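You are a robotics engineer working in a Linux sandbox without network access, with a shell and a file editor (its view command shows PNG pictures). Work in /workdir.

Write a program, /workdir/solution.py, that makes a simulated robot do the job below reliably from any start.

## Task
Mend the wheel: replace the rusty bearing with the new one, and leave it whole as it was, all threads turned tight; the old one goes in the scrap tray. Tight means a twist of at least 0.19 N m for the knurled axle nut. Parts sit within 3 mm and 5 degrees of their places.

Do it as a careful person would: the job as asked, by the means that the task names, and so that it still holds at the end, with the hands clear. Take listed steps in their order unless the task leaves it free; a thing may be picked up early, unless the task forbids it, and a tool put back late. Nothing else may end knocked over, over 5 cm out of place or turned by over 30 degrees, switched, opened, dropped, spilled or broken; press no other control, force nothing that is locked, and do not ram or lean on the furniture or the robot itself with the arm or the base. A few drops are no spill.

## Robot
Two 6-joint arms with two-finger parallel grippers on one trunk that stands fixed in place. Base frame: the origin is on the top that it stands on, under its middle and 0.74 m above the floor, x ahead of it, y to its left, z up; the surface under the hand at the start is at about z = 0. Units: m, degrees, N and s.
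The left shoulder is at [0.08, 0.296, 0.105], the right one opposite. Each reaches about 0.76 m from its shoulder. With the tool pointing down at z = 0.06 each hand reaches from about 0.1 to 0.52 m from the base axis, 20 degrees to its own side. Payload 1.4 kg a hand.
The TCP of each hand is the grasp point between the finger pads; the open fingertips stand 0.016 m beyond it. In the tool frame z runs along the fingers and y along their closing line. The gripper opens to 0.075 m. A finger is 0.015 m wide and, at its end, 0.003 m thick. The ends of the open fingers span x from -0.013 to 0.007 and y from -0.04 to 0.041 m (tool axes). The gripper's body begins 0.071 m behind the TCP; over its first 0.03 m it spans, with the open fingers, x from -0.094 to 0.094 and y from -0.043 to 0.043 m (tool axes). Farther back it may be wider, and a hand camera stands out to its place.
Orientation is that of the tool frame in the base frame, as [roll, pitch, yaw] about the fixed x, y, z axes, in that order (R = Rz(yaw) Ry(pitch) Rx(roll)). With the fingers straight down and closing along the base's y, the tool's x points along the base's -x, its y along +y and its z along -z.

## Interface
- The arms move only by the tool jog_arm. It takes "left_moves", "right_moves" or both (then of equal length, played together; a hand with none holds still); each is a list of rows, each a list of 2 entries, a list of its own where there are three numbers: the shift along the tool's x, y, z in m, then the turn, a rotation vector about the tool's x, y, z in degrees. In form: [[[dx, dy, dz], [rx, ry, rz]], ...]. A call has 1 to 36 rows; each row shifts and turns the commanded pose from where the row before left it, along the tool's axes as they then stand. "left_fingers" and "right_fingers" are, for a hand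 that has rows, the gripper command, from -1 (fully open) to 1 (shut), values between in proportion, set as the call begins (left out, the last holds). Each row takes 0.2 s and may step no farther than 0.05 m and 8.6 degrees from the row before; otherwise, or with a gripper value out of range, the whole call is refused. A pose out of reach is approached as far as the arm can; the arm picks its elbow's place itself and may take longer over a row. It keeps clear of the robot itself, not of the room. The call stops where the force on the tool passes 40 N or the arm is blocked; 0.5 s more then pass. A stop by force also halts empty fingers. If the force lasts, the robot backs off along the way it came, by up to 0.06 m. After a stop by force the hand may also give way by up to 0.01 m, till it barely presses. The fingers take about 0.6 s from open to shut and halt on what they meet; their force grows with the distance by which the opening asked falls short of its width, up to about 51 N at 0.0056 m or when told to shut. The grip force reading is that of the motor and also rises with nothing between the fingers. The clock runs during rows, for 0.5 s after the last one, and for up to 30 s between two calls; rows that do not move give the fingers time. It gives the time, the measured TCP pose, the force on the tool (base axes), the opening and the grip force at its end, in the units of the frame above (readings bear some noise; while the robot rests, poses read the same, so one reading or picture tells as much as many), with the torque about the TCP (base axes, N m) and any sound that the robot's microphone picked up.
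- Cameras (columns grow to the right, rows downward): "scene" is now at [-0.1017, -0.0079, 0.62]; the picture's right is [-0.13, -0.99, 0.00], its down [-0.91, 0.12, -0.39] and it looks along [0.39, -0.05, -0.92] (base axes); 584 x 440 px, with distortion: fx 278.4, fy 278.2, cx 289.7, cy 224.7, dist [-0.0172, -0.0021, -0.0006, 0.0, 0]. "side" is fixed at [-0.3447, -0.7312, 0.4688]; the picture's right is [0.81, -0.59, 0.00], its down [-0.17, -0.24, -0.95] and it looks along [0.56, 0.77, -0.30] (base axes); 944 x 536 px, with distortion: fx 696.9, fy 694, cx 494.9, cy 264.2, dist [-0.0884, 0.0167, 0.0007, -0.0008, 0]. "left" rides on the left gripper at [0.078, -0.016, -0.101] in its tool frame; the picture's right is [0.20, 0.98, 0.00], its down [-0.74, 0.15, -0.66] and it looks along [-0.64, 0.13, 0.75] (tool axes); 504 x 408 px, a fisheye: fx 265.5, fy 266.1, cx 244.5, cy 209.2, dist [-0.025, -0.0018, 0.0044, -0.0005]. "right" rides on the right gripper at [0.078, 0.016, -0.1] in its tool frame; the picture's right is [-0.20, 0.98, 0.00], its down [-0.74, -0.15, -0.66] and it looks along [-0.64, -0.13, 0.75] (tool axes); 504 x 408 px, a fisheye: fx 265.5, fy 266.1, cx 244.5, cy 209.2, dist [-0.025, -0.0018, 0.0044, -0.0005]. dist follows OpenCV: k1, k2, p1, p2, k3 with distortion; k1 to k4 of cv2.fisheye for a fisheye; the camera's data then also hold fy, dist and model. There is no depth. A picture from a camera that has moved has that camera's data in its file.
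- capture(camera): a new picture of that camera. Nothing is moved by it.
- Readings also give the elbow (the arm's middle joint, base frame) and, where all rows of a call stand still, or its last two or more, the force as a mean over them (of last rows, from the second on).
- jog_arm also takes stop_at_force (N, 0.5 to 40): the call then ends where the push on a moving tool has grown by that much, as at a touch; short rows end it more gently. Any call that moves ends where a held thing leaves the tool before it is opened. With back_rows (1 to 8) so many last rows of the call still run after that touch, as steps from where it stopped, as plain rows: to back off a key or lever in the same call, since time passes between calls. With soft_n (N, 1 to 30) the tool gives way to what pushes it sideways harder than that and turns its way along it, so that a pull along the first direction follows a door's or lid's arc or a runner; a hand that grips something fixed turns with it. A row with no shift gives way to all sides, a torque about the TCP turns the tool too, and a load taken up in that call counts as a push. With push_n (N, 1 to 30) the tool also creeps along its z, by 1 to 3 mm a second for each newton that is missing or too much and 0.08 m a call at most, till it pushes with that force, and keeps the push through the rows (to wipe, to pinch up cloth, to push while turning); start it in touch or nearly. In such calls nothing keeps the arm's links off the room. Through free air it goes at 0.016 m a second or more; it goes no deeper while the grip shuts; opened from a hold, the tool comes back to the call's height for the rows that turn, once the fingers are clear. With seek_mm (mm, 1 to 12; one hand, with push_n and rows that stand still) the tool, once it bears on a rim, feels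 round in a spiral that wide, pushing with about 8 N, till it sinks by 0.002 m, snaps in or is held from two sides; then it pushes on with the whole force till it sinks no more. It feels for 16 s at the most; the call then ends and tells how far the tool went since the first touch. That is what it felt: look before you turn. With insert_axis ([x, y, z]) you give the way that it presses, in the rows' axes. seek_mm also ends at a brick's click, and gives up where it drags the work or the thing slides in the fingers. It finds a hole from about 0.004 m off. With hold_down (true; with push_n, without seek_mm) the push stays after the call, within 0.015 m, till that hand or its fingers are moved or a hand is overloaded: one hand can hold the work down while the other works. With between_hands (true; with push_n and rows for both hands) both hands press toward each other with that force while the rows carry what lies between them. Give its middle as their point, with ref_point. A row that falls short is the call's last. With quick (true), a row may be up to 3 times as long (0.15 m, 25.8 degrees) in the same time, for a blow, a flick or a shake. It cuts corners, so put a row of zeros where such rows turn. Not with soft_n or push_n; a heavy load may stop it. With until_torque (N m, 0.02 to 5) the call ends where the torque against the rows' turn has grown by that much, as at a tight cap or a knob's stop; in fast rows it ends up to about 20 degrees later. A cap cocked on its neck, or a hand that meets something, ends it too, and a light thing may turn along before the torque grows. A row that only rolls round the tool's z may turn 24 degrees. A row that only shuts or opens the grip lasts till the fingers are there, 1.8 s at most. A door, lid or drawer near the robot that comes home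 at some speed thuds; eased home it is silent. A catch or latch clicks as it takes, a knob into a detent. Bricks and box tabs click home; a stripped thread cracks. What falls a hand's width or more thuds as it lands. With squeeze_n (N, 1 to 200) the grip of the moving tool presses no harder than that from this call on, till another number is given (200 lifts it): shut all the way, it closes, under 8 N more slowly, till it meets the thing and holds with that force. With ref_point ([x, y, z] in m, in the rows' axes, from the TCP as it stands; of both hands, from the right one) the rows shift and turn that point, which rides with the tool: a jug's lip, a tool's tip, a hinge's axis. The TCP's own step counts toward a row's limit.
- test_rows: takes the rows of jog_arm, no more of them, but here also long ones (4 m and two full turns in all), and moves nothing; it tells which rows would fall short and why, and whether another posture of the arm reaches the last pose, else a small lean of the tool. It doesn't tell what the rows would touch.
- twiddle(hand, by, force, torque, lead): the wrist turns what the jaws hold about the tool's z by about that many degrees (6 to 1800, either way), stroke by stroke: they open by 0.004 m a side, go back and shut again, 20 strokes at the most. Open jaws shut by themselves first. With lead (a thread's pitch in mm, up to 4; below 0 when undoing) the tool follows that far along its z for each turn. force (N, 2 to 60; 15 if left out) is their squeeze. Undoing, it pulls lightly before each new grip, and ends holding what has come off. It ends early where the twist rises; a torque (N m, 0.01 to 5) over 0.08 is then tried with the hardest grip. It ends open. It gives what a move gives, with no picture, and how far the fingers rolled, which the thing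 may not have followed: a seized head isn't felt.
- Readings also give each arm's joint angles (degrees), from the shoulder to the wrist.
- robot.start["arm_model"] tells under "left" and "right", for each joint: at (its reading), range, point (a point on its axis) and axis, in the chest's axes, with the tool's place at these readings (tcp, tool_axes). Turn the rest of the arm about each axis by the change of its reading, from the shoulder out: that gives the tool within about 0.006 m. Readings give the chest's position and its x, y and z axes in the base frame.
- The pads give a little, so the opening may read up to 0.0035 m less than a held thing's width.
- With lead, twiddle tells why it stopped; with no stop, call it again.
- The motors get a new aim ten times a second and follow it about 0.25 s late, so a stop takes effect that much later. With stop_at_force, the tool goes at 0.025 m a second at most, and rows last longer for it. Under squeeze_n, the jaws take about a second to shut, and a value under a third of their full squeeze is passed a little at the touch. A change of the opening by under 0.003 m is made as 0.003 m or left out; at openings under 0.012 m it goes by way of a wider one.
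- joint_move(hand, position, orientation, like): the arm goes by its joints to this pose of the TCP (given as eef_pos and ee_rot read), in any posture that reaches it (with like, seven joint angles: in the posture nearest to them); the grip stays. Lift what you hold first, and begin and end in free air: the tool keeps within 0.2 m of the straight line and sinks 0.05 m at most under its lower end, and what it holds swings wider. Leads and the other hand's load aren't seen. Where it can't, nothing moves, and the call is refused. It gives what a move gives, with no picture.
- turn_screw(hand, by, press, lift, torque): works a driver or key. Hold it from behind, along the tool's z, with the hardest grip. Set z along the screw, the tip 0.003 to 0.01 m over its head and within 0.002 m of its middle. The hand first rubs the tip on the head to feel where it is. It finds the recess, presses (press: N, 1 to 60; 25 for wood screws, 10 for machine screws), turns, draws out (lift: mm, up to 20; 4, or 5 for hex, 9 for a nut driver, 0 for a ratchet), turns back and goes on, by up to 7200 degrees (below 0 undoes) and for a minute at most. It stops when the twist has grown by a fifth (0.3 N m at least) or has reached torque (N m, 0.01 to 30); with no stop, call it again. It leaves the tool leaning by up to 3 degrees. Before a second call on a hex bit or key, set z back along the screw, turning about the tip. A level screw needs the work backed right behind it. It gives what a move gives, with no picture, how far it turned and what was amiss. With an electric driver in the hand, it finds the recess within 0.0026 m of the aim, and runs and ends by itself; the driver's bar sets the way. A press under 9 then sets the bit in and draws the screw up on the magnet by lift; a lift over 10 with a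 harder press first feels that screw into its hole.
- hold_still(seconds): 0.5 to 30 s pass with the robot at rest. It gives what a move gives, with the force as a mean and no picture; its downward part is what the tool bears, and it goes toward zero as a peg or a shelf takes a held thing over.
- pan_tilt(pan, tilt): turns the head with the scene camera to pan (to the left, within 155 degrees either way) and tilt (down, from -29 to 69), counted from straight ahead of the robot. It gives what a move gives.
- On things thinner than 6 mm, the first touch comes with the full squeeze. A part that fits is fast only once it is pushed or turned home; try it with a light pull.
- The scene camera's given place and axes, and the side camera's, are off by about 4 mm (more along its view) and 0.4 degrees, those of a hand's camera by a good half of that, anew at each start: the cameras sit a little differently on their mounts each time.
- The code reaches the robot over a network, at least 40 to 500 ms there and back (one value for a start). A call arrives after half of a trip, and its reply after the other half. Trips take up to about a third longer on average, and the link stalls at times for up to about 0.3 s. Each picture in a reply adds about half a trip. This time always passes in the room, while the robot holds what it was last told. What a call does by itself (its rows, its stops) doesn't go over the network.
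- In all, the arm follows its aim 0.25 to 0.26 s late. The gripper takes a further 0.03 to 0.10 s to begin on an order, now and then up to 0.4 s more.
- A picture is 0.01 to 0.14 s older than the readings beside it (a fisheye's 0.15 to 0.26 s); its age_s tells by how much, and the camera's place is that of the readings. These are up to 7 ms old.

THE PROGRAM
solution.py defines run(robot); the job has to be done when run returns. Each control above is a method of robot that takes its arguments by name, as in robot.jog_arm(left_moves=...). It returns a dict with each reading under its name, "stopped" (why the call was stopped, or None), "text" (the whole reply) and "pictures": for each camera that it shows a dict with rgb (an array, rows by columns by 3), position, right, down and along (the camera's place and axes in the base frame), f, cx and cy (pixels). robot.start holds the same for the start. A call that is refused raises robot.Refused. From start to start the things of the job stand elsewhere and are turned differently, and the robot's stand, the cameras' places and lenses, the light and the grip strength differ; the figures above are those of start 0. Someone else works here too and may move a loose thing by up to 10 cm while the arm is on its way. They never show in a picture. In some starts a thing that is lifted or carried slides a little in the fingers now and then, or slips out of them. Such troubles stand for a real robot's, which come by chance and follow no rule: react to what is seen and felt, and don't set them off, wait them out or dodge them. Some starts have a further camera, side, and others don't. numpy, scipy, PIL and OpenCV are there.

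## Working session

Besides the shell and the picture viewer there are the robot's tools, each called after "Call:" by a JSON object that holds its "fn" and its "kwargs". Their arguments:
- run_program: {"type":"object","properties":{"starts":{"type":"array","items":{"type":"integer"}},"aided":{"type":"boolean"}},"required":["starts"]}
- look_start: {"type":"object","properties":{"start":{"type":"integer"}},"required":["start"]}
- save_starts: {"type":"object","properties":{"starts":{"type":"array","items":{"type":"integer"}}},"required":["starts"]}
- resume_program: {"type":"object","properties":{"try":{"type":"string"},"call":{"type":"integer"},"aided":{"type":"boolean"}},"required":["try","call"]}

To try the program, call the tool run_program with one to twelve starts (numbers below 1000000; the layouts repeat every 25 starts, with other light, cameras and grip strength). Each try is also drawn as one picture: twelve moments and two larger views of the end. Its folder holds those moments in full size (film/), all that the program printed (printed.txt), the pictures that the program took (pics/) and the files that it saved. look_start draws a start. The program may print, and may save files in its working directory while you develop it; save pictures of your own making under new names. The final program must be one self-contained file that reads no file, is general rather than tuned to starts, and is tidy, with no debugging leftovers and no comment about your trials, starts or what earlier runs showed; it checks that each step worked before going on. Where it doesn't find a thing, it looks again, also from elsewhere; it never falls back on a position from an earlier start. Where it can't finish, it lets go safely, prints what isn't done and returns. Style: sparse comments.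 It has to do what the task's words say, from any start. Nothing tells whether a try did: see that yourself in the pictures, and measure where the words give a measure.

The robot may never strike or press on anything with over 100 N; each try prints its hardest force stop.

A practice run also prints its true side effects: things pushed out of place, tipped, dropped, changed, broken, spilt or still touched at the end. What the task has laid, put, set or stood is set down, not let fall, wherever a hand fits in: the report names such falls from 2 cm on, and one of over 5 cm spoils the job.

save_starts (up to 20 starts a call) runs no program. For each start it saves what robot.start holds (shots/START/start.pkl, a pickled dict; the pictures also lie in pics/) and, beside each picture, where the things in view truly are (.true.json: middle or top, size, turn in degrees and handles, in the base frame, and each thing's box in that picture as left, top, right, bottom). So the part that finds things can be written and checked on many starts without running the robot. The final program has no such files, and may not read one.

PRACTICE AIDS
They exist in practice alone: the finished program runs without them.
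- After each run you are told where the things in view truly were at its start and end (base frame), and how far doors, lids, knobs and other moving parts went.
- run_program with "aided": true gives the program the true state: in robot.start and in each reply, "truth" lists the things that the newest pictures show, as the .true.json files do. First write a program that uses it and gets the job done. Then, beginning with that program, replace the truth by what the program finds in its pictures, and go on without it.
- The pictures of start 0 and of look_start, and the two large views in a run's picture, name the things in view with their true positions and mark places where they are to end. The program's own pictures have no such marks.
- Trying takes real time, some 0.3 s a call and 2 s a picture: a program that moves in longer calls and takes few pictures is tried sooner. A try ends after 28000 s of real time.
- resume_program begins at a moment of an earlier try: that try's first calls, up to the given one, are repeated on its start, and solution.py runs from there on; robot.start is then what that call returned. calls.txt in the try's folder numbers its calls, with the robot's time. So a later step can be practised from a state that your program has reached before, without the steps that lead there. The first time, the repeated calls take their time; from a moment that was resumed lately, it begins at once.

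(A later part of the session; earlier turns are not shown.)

```bash
cd /workdir && ls && wc -l src/*.py && cat src/e_job.py
```

```text
a.txt
arm.py
b.txt
devlib.py
dv.py
ed.py
exp_drift.py
exp_keep.py
exp_nut.py
exp_plan.py
fing.py
fing2.py
kin.py
lst.py
m.png
m2.png
mk.py
mkexp.py
mont.py
obs.pkl
off.py
old
pics
reach.py
rp.py
runs
shapes.py
shots
solution.py
src
start0
t_all.py
t_bias.py
t_fr.py
t_fr2.py
t_keep.py
t_keep2.py
t_keep3.py
t_keep4.py
t_shape.py
t_survey.py
top.py
trk.py
vis.py
z1.py
   99 src/a_geo.py
  128 src/b_parts.py
  205 src/c_see.py
  294 src/d_arm.py
  715 src/e_job.py
  105 src/z_dev.py
 1546 total
# The job

CLEAR, HOVER = 0.16, 0.07
TILT_PLAY = 8
THREAD_TOP = 0.128
FOUND = 0.42
TIGHT, WRIST_FRICTION, FIRM = 0.19, 0.2, 0.6


class Job:
    def __init__(self, robot):
        self.robot = robot
        self.left, self.right = Arm(robot, 'left'), Arm(robot, 'right')
        self.stack = [RUSTY, WHEEL, OUTER, COLLAR, NUT, CAP]
        self.place = {}
        self.axle = self.tray = self.leaflet = None
        self.tilt, self.posture, self.floor = {}, {}, {}
        self.stroke = 0
        self.pan = 0

    # Keeping clear

    def clearance(self, balls, skip=()):
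        """The least distance of the balls from the things around; these are upright, rounded boxes."""
        blocks = [(0 * UP, 0, (0, 0), 0.055, 0.075)]
        blocks += [(arm.base, 0, (0, 0), 0.052, 0.16) for arm in (self.left, self.right)]
        blocks += [(foot, 0, (0, 0), part.shape.radius, foot[2] + part.shape.height)
                   for part, foot in self.place.items() if part not in skip]
        if self.axle is not None:
            blocks += [(self.axle, 0, (0, 0), radius, top)
                       for shape, radius, top in ((STAND, 0.075, 0.008), (AXLE, 0.019, AXLE.height)) if shape not in skip]
        if self.tray:
            middle, yaw = self.tray
            blocks += [(middle + TRAY_HALF[i % 2] * toward(yaw + 90 * i), yaw + 90 * i, (0, TRAY_HALF[1 - i % 2]), 0.005, TRAY_RIM)
                       for i in range(4)]
        P = balls[:, :3]
        post = -0.31 * np.maximum(P[:, 2:] - 0.09, 0) * toward(self.pan)
        distances = [self.off_leaflet(P) - 0.012, norm(P * LEVEL - post, axis=1) - 0.03]
        for middle, yaw, half, radius, top in blocks:
            beside = norm(np.maximum(np.abs((P - middle) @ np.c_[toward(yaw), toward(yaw + 90)]) - half, 0), axis=1) - radius
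            above = P[:, 2] - top
            distances.append(np.hypot(np.maximum(beside, 0), np.maximum(above, 0)) + np.minimum(np.maximum(beside, above), 0))
        return (np.min(distances, axis=0) - balls[:, 3]).min()

    def off_leaflet(self, P):
        if not self.leaflet:
            return np.ones(len(P))
        edge, yaw = self.leaflet
        behind, along, z = (P - edge) @ toward(yaw), (P - edge) @ toward(yaw + 90), P[:, 2]
        ahead = z * np.cos(LEAFLET_SLOPE) - behind * np.sin(LEAFLET_SLOPE)
        return np.max([ahead, np.abs(along) - LEAFLET_HALF, z - LEAFLET_TOP, behind - LEAFLET_DEPTH], axis=0)

    def way(self, arm, *stops):
        """Joint positions from where the arm is through these stops, and the room at each."""
        corners = np.array([arm.q, *stops])
        far = np.r_[0, np.cumsum(np.abs(np.diff(corners, axis=0)).max(1) + 1e-6)]
        path = np.array([np.interp(far[-1] * eased(np.degrees(far[-1]), 5.5), far, joint) for joint in corners.T]).T
        return list(path), [min(self.clearance(b), (b[:, 2] - b[:, 3]).min() - 0.02) for b in map(arm.balls, (arm.q, *path))]

    def route(self, arm, goal):
        """The first way to the goal that keeps well clear of everything, else the clearest."""
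        if arm.chain.slack(goal) < -2:
            raise Trouble(f'the {arm.name} arm cannot reach that far')
        a, b = arm.swung(arm.q), arm.swung(goal)
        detours = [[arm.perch(h, r) for h in headings]
                   for headings in ([(a + b) / 2], [a], [b], [a, b]) for r in (0.21, 0.17, 0.26)]
        detours += [[arm.gate(a)], [arm.gate(b)], [arm.perch(a, 0.17), arm.gate(a)]]
        narrow = []
        for detour in [[]] + detours:
            path, room = self.way(arm, *detour, goal)
            log('route', arm.name, arm.chain.forward(goal + arm.offset)[0] * 1000, 'vias', len(detour), 'room %.0f' % (min(room) * 1000))  #DEV
            if min(room) < min(0.022, room[0], room[-1]) - 0.003:
                if min(room) > min(0.003, room[0], room[-1]) - 0.003:
                    narrow.append((min(room), path))
            elif arm.passes(path):
                return path
        for _, path in sorted(narrow, key=lambda option: -option[0]):
            if arm.passes(path):
                return path
        raise Trouble(f'the {arm.name} arm finds no clear way')

    def go(self, arm, goal, **options):
        arm.drive(self.route(arm, goal), free=0.4, **options)

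    def travel(self, arm, pose, **options):
        self.go(arm, arm.solve(pose), **options)

    def rest(self, arm):
        self.go(arm, arm.perch(60 if arm is self.left else 0))
        if self.pan:
            self.turn_head(0)

    def turn_head(self, pan):
        """The head's pole leans away from where it looks, which also makes room for an arm."""
        self.robot.pan_tilt(pan=pan, tilt=66)
        self.pan = pan

    def postures(self, arm, hold, foot, opening, lift, skip=(), yaws=range(-130, 131, 10)):
        """Orientations in which the hand can stand there and rise by lift, as (merit, room, R), the best first."""
        found = []
        for yaw in yaws:
            R = stand(hold, foot, tool(arm.heading(foot) + yaw, tilt_of(hold)))[1]
            joints = [arm.solve(stand(hold, foot + z * UP, R)) for z in (0, lift)]
            slack = min(map(arm.chain.slack, joints))
            if slack > 2:
                room = min(self.clearance(arm.balls(q, opening), skip) for q in joints)
                found.append((min(room, 0.025) + 0.0004 * min(slack, 12) - 0.00002 * abs(yaw), room, R))
        return sorted(found, key=lambda option: -option[0])

    def best_posture(self, arm, hold, foot, *more):
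        for _, _, R in self.postures(arm, hold, foot, *more):
            return R
        raise Trouble(f'the {arm.name} hand cannot get to {foot.round(2)}')

    def grips(self, arm, part):
        """The grips on a loose part that have room, the best first; some have it nearer to one finger.
        Beside the stand, the fingertips stay above its plate."""
        foot, options = self.place[part], []
        higher = max(0.0155 - part.grip, 0) * (norm((foot - self.axle)[:2]) < 0.125)
        for more, aside in [(m, a) for m in (0, -6, 6) for a in (0, -0.008, 0.008)] + [(-14, 0), (15, 0), (30, 0)]:
            hold = pinch(part, self.tilt[arm.name] + more, aside, higher)
            opening = min(part.opening + 2 * abs(aside), WIDEST)
            cost = 0.0005 * abs(more) + 0.015 * (abs(more) > TILT_PLAY) + abs(aside)
            found = self.postures(arm, hold, foot, opening, HOVER, [part, STAND])
            options += [(merit - cost, hold, R, opening, room) for merit, room, R in found if room > 0.002]
        return [option[1:] for option in sorted(options, key=lambda option: -option[0])]

    def approach(self, arm, part):
        """The best grip that the arm can get to, with some play if that can be had, and the way there."""
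        foot, best = self.place[part], (0, None)
        for hold, R, opening, room in self.grips(arm, part):
            goal = arm.solve(stand(hold, foot + HOVER * UP, R))
            path, passing = self.way(arm, goal)
            if min(passing) < 0.012:
                folded = self.way(arm, arm.perch(arm.swung(goal), 0.17), goal)
                path, passing = max((path, passing), folded, key=lambda way: min(way[1]))
            bonus, grade = (min(passing) > 0.012) + 2 * (not self.askew(arm, hold)), 0
            for play, points in ((0.001, 1), (0.004, 4)) if min(passing) > 0.002 and bonus + 4 > best[0] else ():
                shifts = [z * UP + play * toward(a) for z in (HOVER, HOVER / 2, 0) for a in range(0, 360, 90)]
                joints = [arm.solve(stand(hold, foot + shift, R), goal) for shift in shifts]
                if min(map(arm.chain.slack, joints)) < 0 or not arm.passes(path, joints):
                    break
                grade = bonus + points
            log('  try tilt %.0f yaw %.0f aside %.0f room %.0f' % (tilt_of(hold), (np.degrees(np.arctan2(-R[0, 1], R[1, 1])) - arm.heading(foot) + 180) % 360 - 180, hold.foot[1] * 1000, room * 1000), 'passing %.0f grade %d' % (min(passing) * 1000, grade))  #DEV
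            if grade > best[0]:
                best = grade, (hold, R, opening, room, path)
                DEV['choice'] = 'tilt %.0f yaw %.0f aside %.0f room %.0f' % (tilt_of(hold), (np.degrees(np.arctan2(-R[0, 1], R[1, 1])) - arm.heading(foot) + 180) % 360 - 180, hold.foot[1] * 1000, room * 1000), 'passing %.0f grade %d' % (min(passing) * 1000, grade)  #DEV
            if grade == 7:
                break
        if best[1] is None:
            raise Trouble(f'the {arm.name} hand cannot get to the {part.name}')
        log('  chose', *DEV['choice'])  #DEV
        return best[1]

    def askew(self, arm, hold):
        return abs(tilt_of(hold) - self.tilt[arm.name]) > TILT_PLAY + 4

    # Finding things

    def overview(self, pan=0):
        self.turn_head(pan)
        pic = self.robot.capture(camera='scene')['pictures']['scene']
        table = Plan(View(pic), 0.2 * toward(pan), 0.25, 0.01)
        return View(pic, balance(np.median(table.rgb[table.seen > 0], axis=0), WOOD))

    def survey(self):
        for pan in (0, -30, 30):
            view = self.overview(pan)
            score, foot = Plan(view, 0.25 * toward(pan) + 0.09 * UP, 0.45, 0.002).rounds(WHEEL.shape, 1)[0]
            if score > 0.45 and self.axle is None:
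                self.axle = foot
            self.see_tray(view, 0.25 * toward(pan), 0.55)
            if self.axle is not None and self.tray:
                break
        else:
            raise Trouble('the wheel and the scrap tray were not both found')
        self.place = {part: self.axle + part.seat * UP for part in self.stack}
        self.map_table(self.right, view)
        behind = Plan(view, np.array([self.axle[0] + 0.52, self.axle[1], 0]), 0.5, 0.005)
        score, middle, yaw = behind.oblong(STEEL, (0.015, LEAFLET_HALF), (0.03, 0, 0.03), range(-44, 45, 2))
        if score > 0.45:
            self.leaflet = middle - 0.015 * toward(yaw), yaw
        for foot in self.candidates(view, SPARE, self.axle, 0.5)[:1]:
            self.place[SPARE] = foot
        log('survey', self.axle * 1000, self.tray, self.leaflet, self.place.get(SPARE))  #DEV

    def map_table(self, arm, view):
        """Notes where the table beside the arm is bare."""
        plan = Plan(view, arm.base + 0.15 * toward(60), 0.35, 0.004)
        colour = tint(cv2.blur(plan.rgb, (3, 3)))
        wood = np.median(colour[(plan.seen > 0) & (np.abs(colour - WOOD) < 0.2).all(-1)], axis=0)
        self.floor[arm.name] = plan, (np.abs(colour - wood) < 0.075).all(-1)

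    def see_tray(self, view, near, half):
        plan = Plan(view, near * LEVEL + 0.034 * UP, half, 0.004)
        score, middle, yaw = plan.oblong(GOLD, TRAY_HALF, (0.02,) * 3, range(0, 180, 6))
        log('  tray %.2f' % score, middle * 1000, yaw)  #DEV
        if score > 0.4:
            self.tray = middle, yaw
        return score > 0.4

    def in_tray(self, foot):
        middle, yaw = self.tray
        return (np.abs((foot - middle) @ np.c_[toward(yaw), toward(yaw + 90)]) < TRAY_HALF - 0.005).all()

    def candidates(self, view, part, near, half):
        """Places on the table that look like the part and are not taken by something else."""
        plan = Plan(view, near * LEVEL + 0.85 * part.shape.height * UP, half, 0.002)
        others = [foot * LEVEL for other, foot in self.place.items() if other is not part] + [self.axle]
        return [foot for score, foot in plan.rounds(part.shape, 5)
                if score > 0.12 and norm(foot - others, axis=1).min() > 0.025 and self.off_leaflet(foot[None])[0] > 0]

    def assembly(self, without=None):
        shapes = [(part.shape, self.place[part][2]) for part in self.stack if part is not without]
        return Body([(AXLE, 0.0)] + shapes, self.axle)

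    def surroundings(self, arm):
        return [Body([(STAND, 0.0)], self.axle)] + ([arm.held] if arm.part else [])

    def sight_axle(self, arm, wide=False):
        """Corrects the arm by what is on the axle."""
        view, seen = arm.look(), self.assembly()
        if wide:
            seen.foot = Plan(view, self.axle + 0.09 * UP, 0.16, 0.002).rounds(WHEEL.shape, 1)[0][1]
        quality = track(view, seen, self.surroundings(arm), reaches=(24, 12, 6, 3, 2, 2)[0 if wide else 1:], lean=6)
        log_fit('axle', quality, seen, self.assembly())  #DEV
        if quality > FOUND:
            arm.learn(seen, self.assembly())
        return quality > FOUND

    def sight_on_axle(self, arm, part, heights):
        """Looks for the part at about these heights on the axle; notes where it is."""
        view, below = arm.look(), self.assembly(without=part)
        for z in heights:
            seen, base = part.body(self.axle + z * UP), self.assembly(without=part)
            if WHEEL in self.stack and part is not WHEEL and track(view, base, [seen]) > FOUND:
                log_fit('base', 1, base, below)  #DEV
                seen = part.body(base.at(z), base.axis)
            else:
                base = below
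            quality = track(view, seen, [base, *self.surroundings(arm)], loose=0.004, lean=2)
            foot = frame(base.axis).T @ (seen.centre - base.foot) - seen.middle * UP
            log('  on axle', part.name, 'q=%.2f' % quality, foot * 1000, 'seat', part.seat * 1000, 'lean %.1f' % seen.lean)  #DEV
            if quality > FOUND and norm(foot[:2]) < 0.007:
                if abs(foot[2] - part.seat) < (0.0025 if base is not below else 0.004):
                    foot = part.seat * UP
                self.place[part] = self.axle + max(foot[2], part.seat) * UP
                if part not in self.stack:
                    self.stack.append(part)
                return True
        return False

    def sight_loose(self, arm, part, near):
        """Looks for the part on the table; notes where it is, and corrects the arm's height and lean by it."""
        view = arm.look()
        for foot in sorted(self.candidates(view, part, near, 0.22)[:3], key=lambda foot: norm(foot - near) > 0.03):
            level = TRAY_FLOOR * self.in_tray(foot)
            seen = part.body(foot + level * UP)
            quality = track(view, seen, lean=3)
            log_fit(part.name, quality, seen, part.body(near))  #DEV
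            if quality > FOUND and abs(seen.foot[2]) < 0.025 and seen.lean < 12:
                seen = arm.learn(seen, part.body(seen.centre * LEVEL + level * UP), play=0.1)
                self.place[part] = seen.centre * LEVEL + level * UP
                return True
        return False

    def search(self, arm, part, near):
< truncated lines 321-450 >
...nge(8):
            if part not in self.place:
                self.search(arm, part, (self.axle + arm.base) / 2)
            (self.take_off if part in self.stack else self.pick_up)(arm, part)
            if arm.part:
                self.check_hold(arm)
                if not (regrip and self.askew(arm, arm.hold)):
                    return
                self.park(arm, part)
        raise Trouble(f'the {part.name} could not be picked up')

    def set_down(self, arm, hold, foot, R, opening):
        arm.move(stand(hold, foot + 0.014 * UP, R), step=0.012, free=0.4)
        for depth in (0.004, 0.009, 0.014, 0.019, 0.024):
            pose = stand(hold, foot - depth * UP, R)
            arm.move(pose, step=0.004)
            if arm.pose[0][2] - pose[0][2] > 0.004:
                break
        log('  set down', arm.held.foot * 1000, 'depth', depth, true_place(arm, arm.part))  #DEV
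        self.place[arm.part] = arm.held.centre * LEVEL + foot[2] * UP
        arm.let_go(opening)
        arm.rise(0.11)

    def park(self, arm, part):
        arm.work_at('table')
        foot = self.parking_spot(arm, part)
        R = tool(arm.heading(foot), tilt_of(arm.hold))
        self.travel(arm, stand(arm.hold, foot + 0.06 * UP, R))
        self.check_hold(arm)
        self.set_down(arm, arm.hold, foot, R, part.opening)
        if not self.sight_loose(arm, part, self.place[part]):
            self.search(arm, part, foot)

    def scrap(self, arm, part):
        """The hand comes down steeply between the tray's walls, so the bearing touches down on its edge."""
        arm.work_at('table')
        tilt, opening = -8, part.width + 0.014
        axis = tool(0, tilt).T @ UP
        hold = part.body(arm.hold.at(0.008) - 0.014 * axis, axis)
        for _ in range(4):
            foot = self.tray[0] + TRAY_FLOOR * UP
            R = self.best_posture(arm, hold, foot, opening, 0.1)
            self.travel(arm, stand(hold, foot + 0.1 * UP, R))
            if not self.see_tray(arm.look(), foot, 0.25):
                self.rest(arm)
                self.see_tray(self.overview(-20), foot, 0.5)
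            elif norm((self.tray[0] - foot)[:2]) < 0.025:
                break
        else:
            raise Trouble('the scrap tray was not found')
        foot = self.tray[0] + TRAY_FLOOR * UP
        self.set_down(arm, hold, foot, R, opening)
        self.see_tray(arm.look(), foot, 0.25)
        if not self.sight_loose(arm, part, foot):
            self.search(arm, part, foot)

    def stir(self, arm, z, radius):
        """Moves the held part round in a small circle while it bears down."""
        p, R = self.at_axle(arm, arm.hold, z)
        ways = [toward(a) * min(1, a / 90, (540 - a) / 90) for a in range(30, 541, 30)]
        arm.follow([(p + radius * way, rotv(0.02 * np.cross(UP, way)) @ R) for way in ways])

    def feed(self, arm, end):
        """Lowers the held part along the axle, feeling round where it catches."""
        z = arm.held.foot[2]
        while z > end:
            z = max(end, z - (0.011 if z > 0.1 or z < end + 0.02 else 0.02))
            arm.move(self.at_axle(arm, arm.hold, z), step=0.005)
            log('  feed %.0f' % (z * 1000), (arm.held.foot - self.axle) * 1000, true_place(arm, arm.part))  #DEV
            for radius in (0.002, 0.004, 0.006, None):
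                if arm.held.foot[2] < z + 0.0045:
                    break
                if radius is None:
                    raise Trouble(f'the {arm.part.name} catches on the axle')
                self.stir(arm, max(z, arm.held.foot[2] - 0.006), radius)
                arm.move(self.at_axle(arm, arm.hold, z), step=0.005)
                log('  stirred', radius, (arm.held.foot - self.axle) * 1000, true_place(arm, arm.part))  #DEV

    def put_on(self, arm, part):
        self.over_axle(arm)
        self.check_hold(arm)
        arm.move(self.at_axle(arm, arm.hold, AXLE.height + 0.011), step=0.005, free=0.4)
        if WHEEL in self.stack:
            self.sight_axle(arm)
        arm.settle(self.at_axle(arm, arm.hold, AXLE.height + 0.005), 0.0015, step=0.004, free=0.4)
        arm.heard = ''
        if part is NUT:
            self.screw_on(arm)
        elif part is CAP:
            self.feed(arm, part.seat + 0.001)
            self.press_home(arm)
        else:
            self.feed(arm, part.seat)
            self.stir(arm, part.seat - 0.004, 0.002)
        arm.let_go(part.opening)
        self.stack.append(part)
        self.place[part] = self.axle + part.seat * UP
        hold = pinch(part, self.tilt[arm.name])
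        if part is NUT:
            self.swing(arm, hold, 0, part.seat)
        arm.move(self.at_axle(arm, hold, part.seat + 0.03), step=0.01, opening=WIDEST)
        found = self.sight_on_axle(arm, part, (part.seat, part.seat + 0.008))
        arm.move(self.at_axle(arm, pinch(COLLAR, self.tilt[arm.name]), 0.17), step=0.012)
        if not found:
            self.search(arm, part, self.axle)

    def press_home(self, arm):
        for force in (12, 18, 24, 30):
            if 'snap' in arm.heard or 'click' in arm.heard:
                return
            arm.move(self.at_axle(arm, arm.hold, CAP.seat), push=force)
            log('  press', force, arm.heard, true_place(arm, CAP))  #DEV
        arm.move(self.at_axle(arm, arm.hold, CAP.seat))
        if self.lifts(arm, 0.005):
            raise Trouble('the cap does not snap on')

    # The nut

    def turn_of(self, arm):
        return np.degrees(logr(arm.pose[1] @ self.posture[arm.name].T)[2])

    def swing(self, arm, hold, turn, z, pitch=0.0, **options):
        """Turns the hand about the axle to the angle turn, along a thread that starts at the height z."""
        start = self.turn_of(arm)
        turns = (turn - start) * eased(abs(turn - start), 15 if options.get('quick') else 7.5)
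        return arm.follow([self.at_axle(arm, hold, z + pitch * a / 360, start + a) for a in turns], **options)

    def lifts(self, arm, height=0.008):
        """Whether the held part follows a light pull."""
        p, R = arm.pose
        arm.move((p + height * UP, R), step=0.004)
        log('  pull %.1f' % ((arm.pose[0][2] - p[2]) * 1000), 'twist %.2f' % arm.twist, true_place(arm, arm.part))  #DEV
        return arm.pose[0][2] - p[2] > 0.0025

    def regrip(self, arm, turn):
        hold = pinch(NUT, self.tilt[arm.name])
        arm.let_go(0.062)
        self.swing(arm, hold, turn, self.place[NUT][2], quick=True, free=0.25)
        if not self.close_on(arm, NUT, self.place[NUT]):
            raise Trouble('the fingers missed the nut')

    def turn_nut(self, arm, turn, **options):
        start = self.turn_of(arm)
        finished = self.swing(arm, arm.hold, turn, self.place[NUT][2], PITCH, **options)
        z = self.place[NUT][2] + PITCH * (self.turn_of(arm) - start) / 360
        self.place[NUT] = self.axle + np.clip(z, NUT.seat, THREAD_TOP) * UP
        log('  turned %.0f' % (self.turn_of(arm) - start), 'twist %.2f' % arm.twist, (arm.held.foot - self.axle) * 1000)  #DEV
        return finished

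    def unscrew(self, arm):
        for _ in range(int(10 * 180 / self.stroke)):
            if self.lifts(arm):
                return self.swing(arm, arm.hold, 0, THREAD_TOP + 0.008)
            self.regrip(arm, -self.stroke)
            self.turn_nut(arm, self.stroke)
        arm.let_go(NUT.opening)
        raise Trouble('the nut does not come off')

    def screw_on(self, arm):
        hover, bearing_down = THREAD_TOP + 0.007, THREAD_TOP - 0.004
        self.feed(arm, hover)
        for attempt in range(4):
            self.swing(arm, arm.hold, self.stroke, hover)
            arm.move(self.at_axle(arm, arm.hold, bearing_down, self.stroke), step=0.004)
            log('  on thread', (arm.held.foot - self.axle) * 1000, true_place(arm, NUT))  #DEV
            self.swing(arm, arm.hold, -self.stroke, bearing_down - 0.002 * attempt, PITCH, until_torque=0.25)
            if not self.lifts(arm):
                break
            self.swing(arm, arm.hold, 0, hover)
            self.check_hold(arm)
            self.sight_axle(arm)
        else:
            raise Trouble('the nut does not take the thread')
        self.stack.append(NUT)
        self.place[NUT] = self.axle + (THREAD_TOP - PITCH / 2) * UP
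        enough = FIRM
        for _ in range(int(10 * 180 / self.stroke)):
            self.regrip(arm, self.stroke)
            if not self.turn_nut(arm, -self.stroke, until_torque=0.25) or arm.twist > 0.28:
                if self.tighten(arm) > enough:
                    return self.stack.remove(NUT)
                enough = max(enough - 0.06, TIGHT + WRIST_FRICTION)
        arm.let_go(NUT.opening)
        raise Trouble('the nut does not get tight')

    def tighten(self, arm):
        """Turns on by small steps until the nut stands firm; returns the greatest twist felt."""
        self.regrip(arm, 15)
        turn, most = self.turn_of(arm), 0.0
        for _ in range(22):
            turn = min(turn, self.turn_of(arm)) - 1.6
            arm.move(self.at_axle(arm, arm.hold, self.place[NUT][2], turn))
            log('  tighten %.1f twist %.2f' % (self.turn_of(arm), arm.twist), true_place(arm, NUT) if arm.twist > 0.5 else '')  #DEV
            most = max(most, arm.twist)
            if most > FIRM:
                break
        return most

    # The steps

    def prepare(self):
        views = {}
        for arm in (self.left, self.right):
            views[arm] = [arm.hand_view(self.robot.start['pictures'][arm.name])] if arm.gap > 0.074 else []
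            arm.anchor()
            p, R = arm.pose
            arm.move((p + 0.04 * unit(arm.base - p * LEVEL) + 0.02 * UP, R), opening=WIDEST)
            self.go(arm, arm.perch(0))
            views[arm].append(arm.glance())
        self.rest(self.left)
        self.survey()
        self.map_table(self.left, self.left.look())
        self.choose_postures()
        for arm in (self.right, self.left):
            self.travel(arm, self.highest(arm, 0.195))
            arm.check_camera(views[arm] + [arm.glance()])
            seen = self.sight_axle(arm, wide=True)
            self.travel(arm, self.highest(arm, 0.175))
            if not self.sight_axle(arm, wide=not seen):
                raise Trouble(f'the {arm.name} hand camera does not see the wheel')
            if arm is self.right:
                self.rest(arm)
        self.choose_postures()

    def highest(self, arm, z):
        hold = pinch(COLLAR, self.tilt[arm.name])
        poses = [self.at_axle(arm, hold, z - 0.004 * i) for i in range(6)]
        return next((pose for pose in poses if arm.slack(pose) > 2), poses[-1])

    def choose_postures(self):
        """The left hand leans out just enough to lift the wheel off. The right one leans so that the axle
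        passes between its body and its camera when it reaches down to the lower bearing."""
        arm, heading = self.left, self.left.heading(self.axle)
        tilts = [t for t in range(13, 37, 2) if arm.slack(stand(pinch(WHEEL, t), self.axle + CLEAR * UP, tool(heading, t))) > 4]
        if not tilts:
            raise Trouble('the wheel is out of reach')
        self.tilt = {'left': tilts[0], 'right': -25}
        self.posture['left'] = tool(heading, tilts[0])
        hold = pinch(NUT, tilts[0])
        self.stroke = next((a for a in range(95, 30, -5)
                            if arm.slack(*(self.at_axle(arm, hold, THREAD_TOP + 0.01, s * (a + 8)) for s in (-1, 1))) > 3), 30)
        self.posture['right'] = self.best_posture(self.right, pinch(RUSTY, -25), self.place[RUSTY], WIDEST, 0.145,
                                                  [AXLE, STAND, *self.stack], range(-130, -99, 5))
        log('postures', self.tilt, self.stroke)  #DEV

    def done(self, part, put):
        if part not in self.place:
            return False
        if put == self.put_on:
            return part in self.stack and self.place[part][2] <= part.seat
        if put == self.scrap:
            return part not in self.stack and self.in_tray(self.place[part])
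        return part not in self.stack and norm((self.place[part] - self.axle)[:2]) > 0.2

    def shift(self, arm, part, put):
        """Takes the part from wherever it is and puts it, again and again until that is seen to have worked."""
        lost = None
        for _ in range(6):
            try:
                arm.anchor()
                if lost is not None:
                    near, lost = lost, None
                    self.search(arm, part, near)
                    if part not in (NUT, CAP) and self.done(part, put):
                        return
                if not arm.part:
                    self.take(arm, part, put == self.put_on)
                put(arm, part)
                if self.done(part, put):
                    return
            except (Trouble, self.robot.Refused) as trouble:
                print(f'{part.name}: {trouble}')
                if isinstance(trouble, Slipped):
                    lost = arm.held.foot
                    arm.let_go(WIDEST)
                self.back_off(arm)
        raise Trouble(f'the {part.name} could not be put in its place')

    def back_off(self, arm):
        if arm.part in self.stack:
            arm.let_go(arm.part.opening)
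        for retreat in (lambda: arm.rise(0.21 if arm.part is WHEEL else 0.19, step=0.008), lambda: self.rest(arm)):
            try:
                return retreat()
            except (Trouble, self.robot.Refused) as trouble:
                print(trouble)

    def steps(self):
        left, right, parts = self.left, self.right, [CAP, NUT, COLLAR, OUTER, WHEEL]
        steps = [('finding the parts', self.prepare)]
        steps += [(f'taking off the {part.name}', self.shift, left, part, self.park) for part in parts]
        steps += [('making room', self.rest, left),
                  ('scrapping the rusty bearing', self.shift, right, RUSTY, self.scrap),
                  ('fitting the new bearing', self.shift, right, SPARE, self.put_on),
                  ('making room', self.rest, right)]
        steps += [(f'fitting the {part.name}', self.shift, left, part, self.put_on) for part in parts[::-1]]
        return steps + [('clearing the hands', self.rest, left)]

    def give_up(self):
        for arm in (self.left, self.right):
            try:
                if arm.part:
                    (self.scrap if arm.part is RUSTY else self.park)(arm, arm.part)
                self.rest(arm)
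            except (Trouble, self.robot.Refused) as trouble:
                print(trouble)


def run(robot):
    job = Job(robot)
    steps = job.steps()
    for i, (name, action, *arguments) in enumerate(steps):
        if skip_step(job, i, name): continue  #DEV
        try:
            action(*arguments)
        except (Trouble, robot.Refused) as trouble:
            print(f'Stopped: {trouble}. Not done: {", ".join(step[0] for step in steps[i:])}.')
            return job.give_up()
    print('The wheel is mended.')
```

```bash
cd /workdir && sed -n 225,365p src/e_job.py
```

```text
        quality = track(view, seen, self.surroundings(arm), reaches=(24, 12, 6, 3, 2, 2)[0 if wide else 1:], lean=6)
        log_fit('axle', quality, seen, self.assembly())  #DEV
        if quality > FOUND:
            arm.learn(seen, self.assembly())
        return quality > FOUND

    def sight_on_axle(self, arm, part, heights):
        """Looks for the part at about these heights on the axle; notes where it is."""
        view, below = arm.look(), self.assembly(without=part)
        for z in heights:
            seen, base = part.body(self.axle + z * UP), self.assembly(without=part)
            if WHEEL in self.stack and part is not WHEEL and track(view, base, [seen]) > FOUND:
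                log_fit('base', 1, base, below)  #DEV
                seen = part.body(base.at(z), base.axis)
            else:
                base = below
            quality = track(view, seen, [base, *self.surroundings(arm)], loose=0.004, lean=2)
            foot = frame(base.axis).T @ (seen.centre - base.foot) - seen.middle * UP
            log('  on axle', part.name, 'q=%.2f' % quality, foot * 1000, 'seat', part.seat * 1000, 'lean %.1f' % seen.lean)  #DEV
            if quality > FOUND and norm(foot[:2]) < 0.007:
                if abs(foot[2] - part.seat) < (0.0025 if base is not below else 0.004):
                    foot = part.seat * UP
                self.place[part] = self.axle + max(foot[2], part.seat) * UP
                if part not in self.stack:
                    self.stack.append(part)
                return True
        return False

    def sight_loose(self, arm, part, near):
        """Looks for the part on the table; notes where it is, and corrects the arm's height and lean by it."""
        view = arm.look()
        for foot in sorted(self.candidates(view, part, near, 0.22)[:3], key=lambda foot: norm(foot - near) > 0.03):
            level = TRAY_FLOOR * self.in_tray(foot)
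            seen = part.body(foot + level * UP)
            quality = track(view, seen, lean=3)
            log_fit(part.name, quality, seen, part.body(near))  #DEV
            if quality > FOUND and abs(seen.foot[2]) < 0.025 and seen.lean < 12:
                seen = arm.learn(seen, part.body(seen.centre * LEVEL + level * UP), play=0.1)
                self.place[part] = seen.centre * LEVEL + level * UP
                return True
        return False

    def search(self, arm, part, near):
        """Looks for a part that is not where it was thought to be, from more and more places."""
        if part in self.stack:
            self.stack.remove(part)
        self.place.pop(part, None)
        if norm((near - self.axle)[:2]) < 0.09 and part.seat >= max([0] + [other.seat for other in self.stack]):
            self.over_axle(arm)
            if self.sight_on_axle(arm, part, (part.seat, part.seat + 0.008, 0.112, THREAD_TOP)):
                return
        arm.work_at('table')
        if self.peer(arm, part, near):
            return
        self.rest(arm)
        spots = self.candidates(self.overview(arm.heading(near) * 0.4), part, near, 0.45)[:3]
        for spot in spots + [near + r * toward(a) for r in (0.14, 0.28) for a in range(0, 360, 60)]:
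            if self.peer(arm, part, spot):
                return
        raise Trouble(f'the {part.name} was not found')

    def peer(self, arm, part, spot):
        heading, radius = arm.heading(spot), np.clip(norm((spot - arm.base)[:2]), 0.17, 0.4)
        for z, tilt in ((0.11, 5), (0.15, 10), (0.2, 20)):
            pose = arm.base + radius * toward(heading) + z * UP, tool(heading, tilt)
            if abs(heading) < 125 and pose[0][1] > -0.42 and arm.slack(pose) > 2 and self.clearance(arm.balls(arm.solve(pose))) > 0.025:
                self.travel(arm, pose)
                return self.sight_loose(arm, part, spot * LEVEL)
        return False

    def parking_spot(self, arm, part):
        """The nearest bare piece of table that leaves room for the part and the hand."""
        plan, bare = self.floor[arm.name]
        reach = part.shape.radius + 0.02
        share = plan.mean(bare, norm(level_grid(reach, plan.step), axis=-1) < reach).ravel()
        best = -np.inf, None
        for heading in range(20, 116, 5) if arm is self.left else range(60, -16, -5):
            for radius in (0.24, 0.27, 0.3, 0.21, 0.33):
                foot = arm.base + radius * toward(heading)
                q = arm.solve(stand(arm.hold, foot, tool(heading, tilt_of(arm.hold))))
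                if arm.chain.slack(q) < 5:
                    continue
                hand = arm.balls(q, part.opening)
                room = min(self.clearance(hand) - 0.025, self.clearance(np.r_[foot, part.shape.radius][None]) - 0.04)
                score = min(room, 0) + 0.1 * min(share[norm(plan.points - foot, axis=-1).argmin()] - 0.97, 0)
                if score >= 0:
                    return foot
                best = max(best, (score, foot), key=lambda option: option[0])
        return best[1]

    # Taking and putting

    def at_axle(self, arm, hold, z, turn=0.0):
        return stand(hold, self.axle + z * UP, rotv(np.radians(turn) * UP) @ self.posture[arm.name])

    def over_axle(self, arm, **options):
        arm.work_at('axle')
        tips = max([AXLE.height] + [self.place[part][2] + part.shape.height for part in self.stack]) + 0.02
        hold, z = (arm.hold, CLEAR) if arm.part else (pinch(COLLAR, self.tilt[arm.name]), tips)
        self.travel(arm, self.at_axle(arm, hold, z), **options)

    def close_on(self, arm, part, foot):
        """Shuts the fingers on the part; a wrong width shows that they missed it."""
        arm.fingers(0)
        log('  grip', part.name, 'gap %.1f' % (arm.gap * 1000), arm.reply[arm.name + '_grasp_force'], true_place(arm, part))  #DEV
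        if abs(arm.gap - part.width) > 0.004:
            arm.fingers(part.opening)
            return False
        hold = part.body(foot).within(*arm.pose)
        axis = unit(hold.axis * [1, 0, 1])
        arm.part, arm.hold = part, part.body(hold.at(part.grip) * [1, 0, 1] - part.grip * axis, axis)
        return True

    def check_hold(self, arm):
        """Looks whether the part has shifted in the fingers."""
        seen = arm.held
        quality = track(arm.look(), seen, reaches=(12, 6, 3, 2, 2), loose=0.004, lean=4)
        log_fit('hold', quality, seen.within(*arm.pose), arm.hold)  #DEV
        if quality > FOUND:
            sure = 1 / (1 + np.degrees(np.sqrt(seen.spread[3, 3] + seen.spread[4, 4])) ** 2 / 4)
            seen = seen.within(*arm.pose)
            turned = np.degrees(norm(seen.axis - arm.hold.axis))
            axis = unit((arm.hold.axis + (1 if turned > 6 else sure) * (seen.axis - arm.hold.axis)) * [1, 0, 1])
            arm.hold = arm.part.body(seen.centre - seen.middle * axis, axis)

    def take_off(self, arm, part):
        hold = pinch(part, self.tilt[arm.name])
        self.over_axle(arm, opening=WIDEST)
        if not self.sight_axle(arm) or not self.sight_on_axle(arm, part, (self.place[part][2], THREAD_TOP, 0.112)):
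            return self.search(arm, part, self.axle)
        z = self.place[part][2]
        arm.move(self.at_axle(arm, hold, z + 0.022), step=0.012, free=0.4)
        self.sight_axle(arm)
        for higher in (0, 0.003, -0.003):
            arm.settle(self.at_axle(arm, hold, z + higher), 0.003, step=0.006, opening=part.opening)
            if self.close_on(arm, part, self.place[part]):
                break
        else:
            raise Trouble(f'the fingers missed the {part.name}')
        if part is NUT:
            self.unscrew(arm)
```

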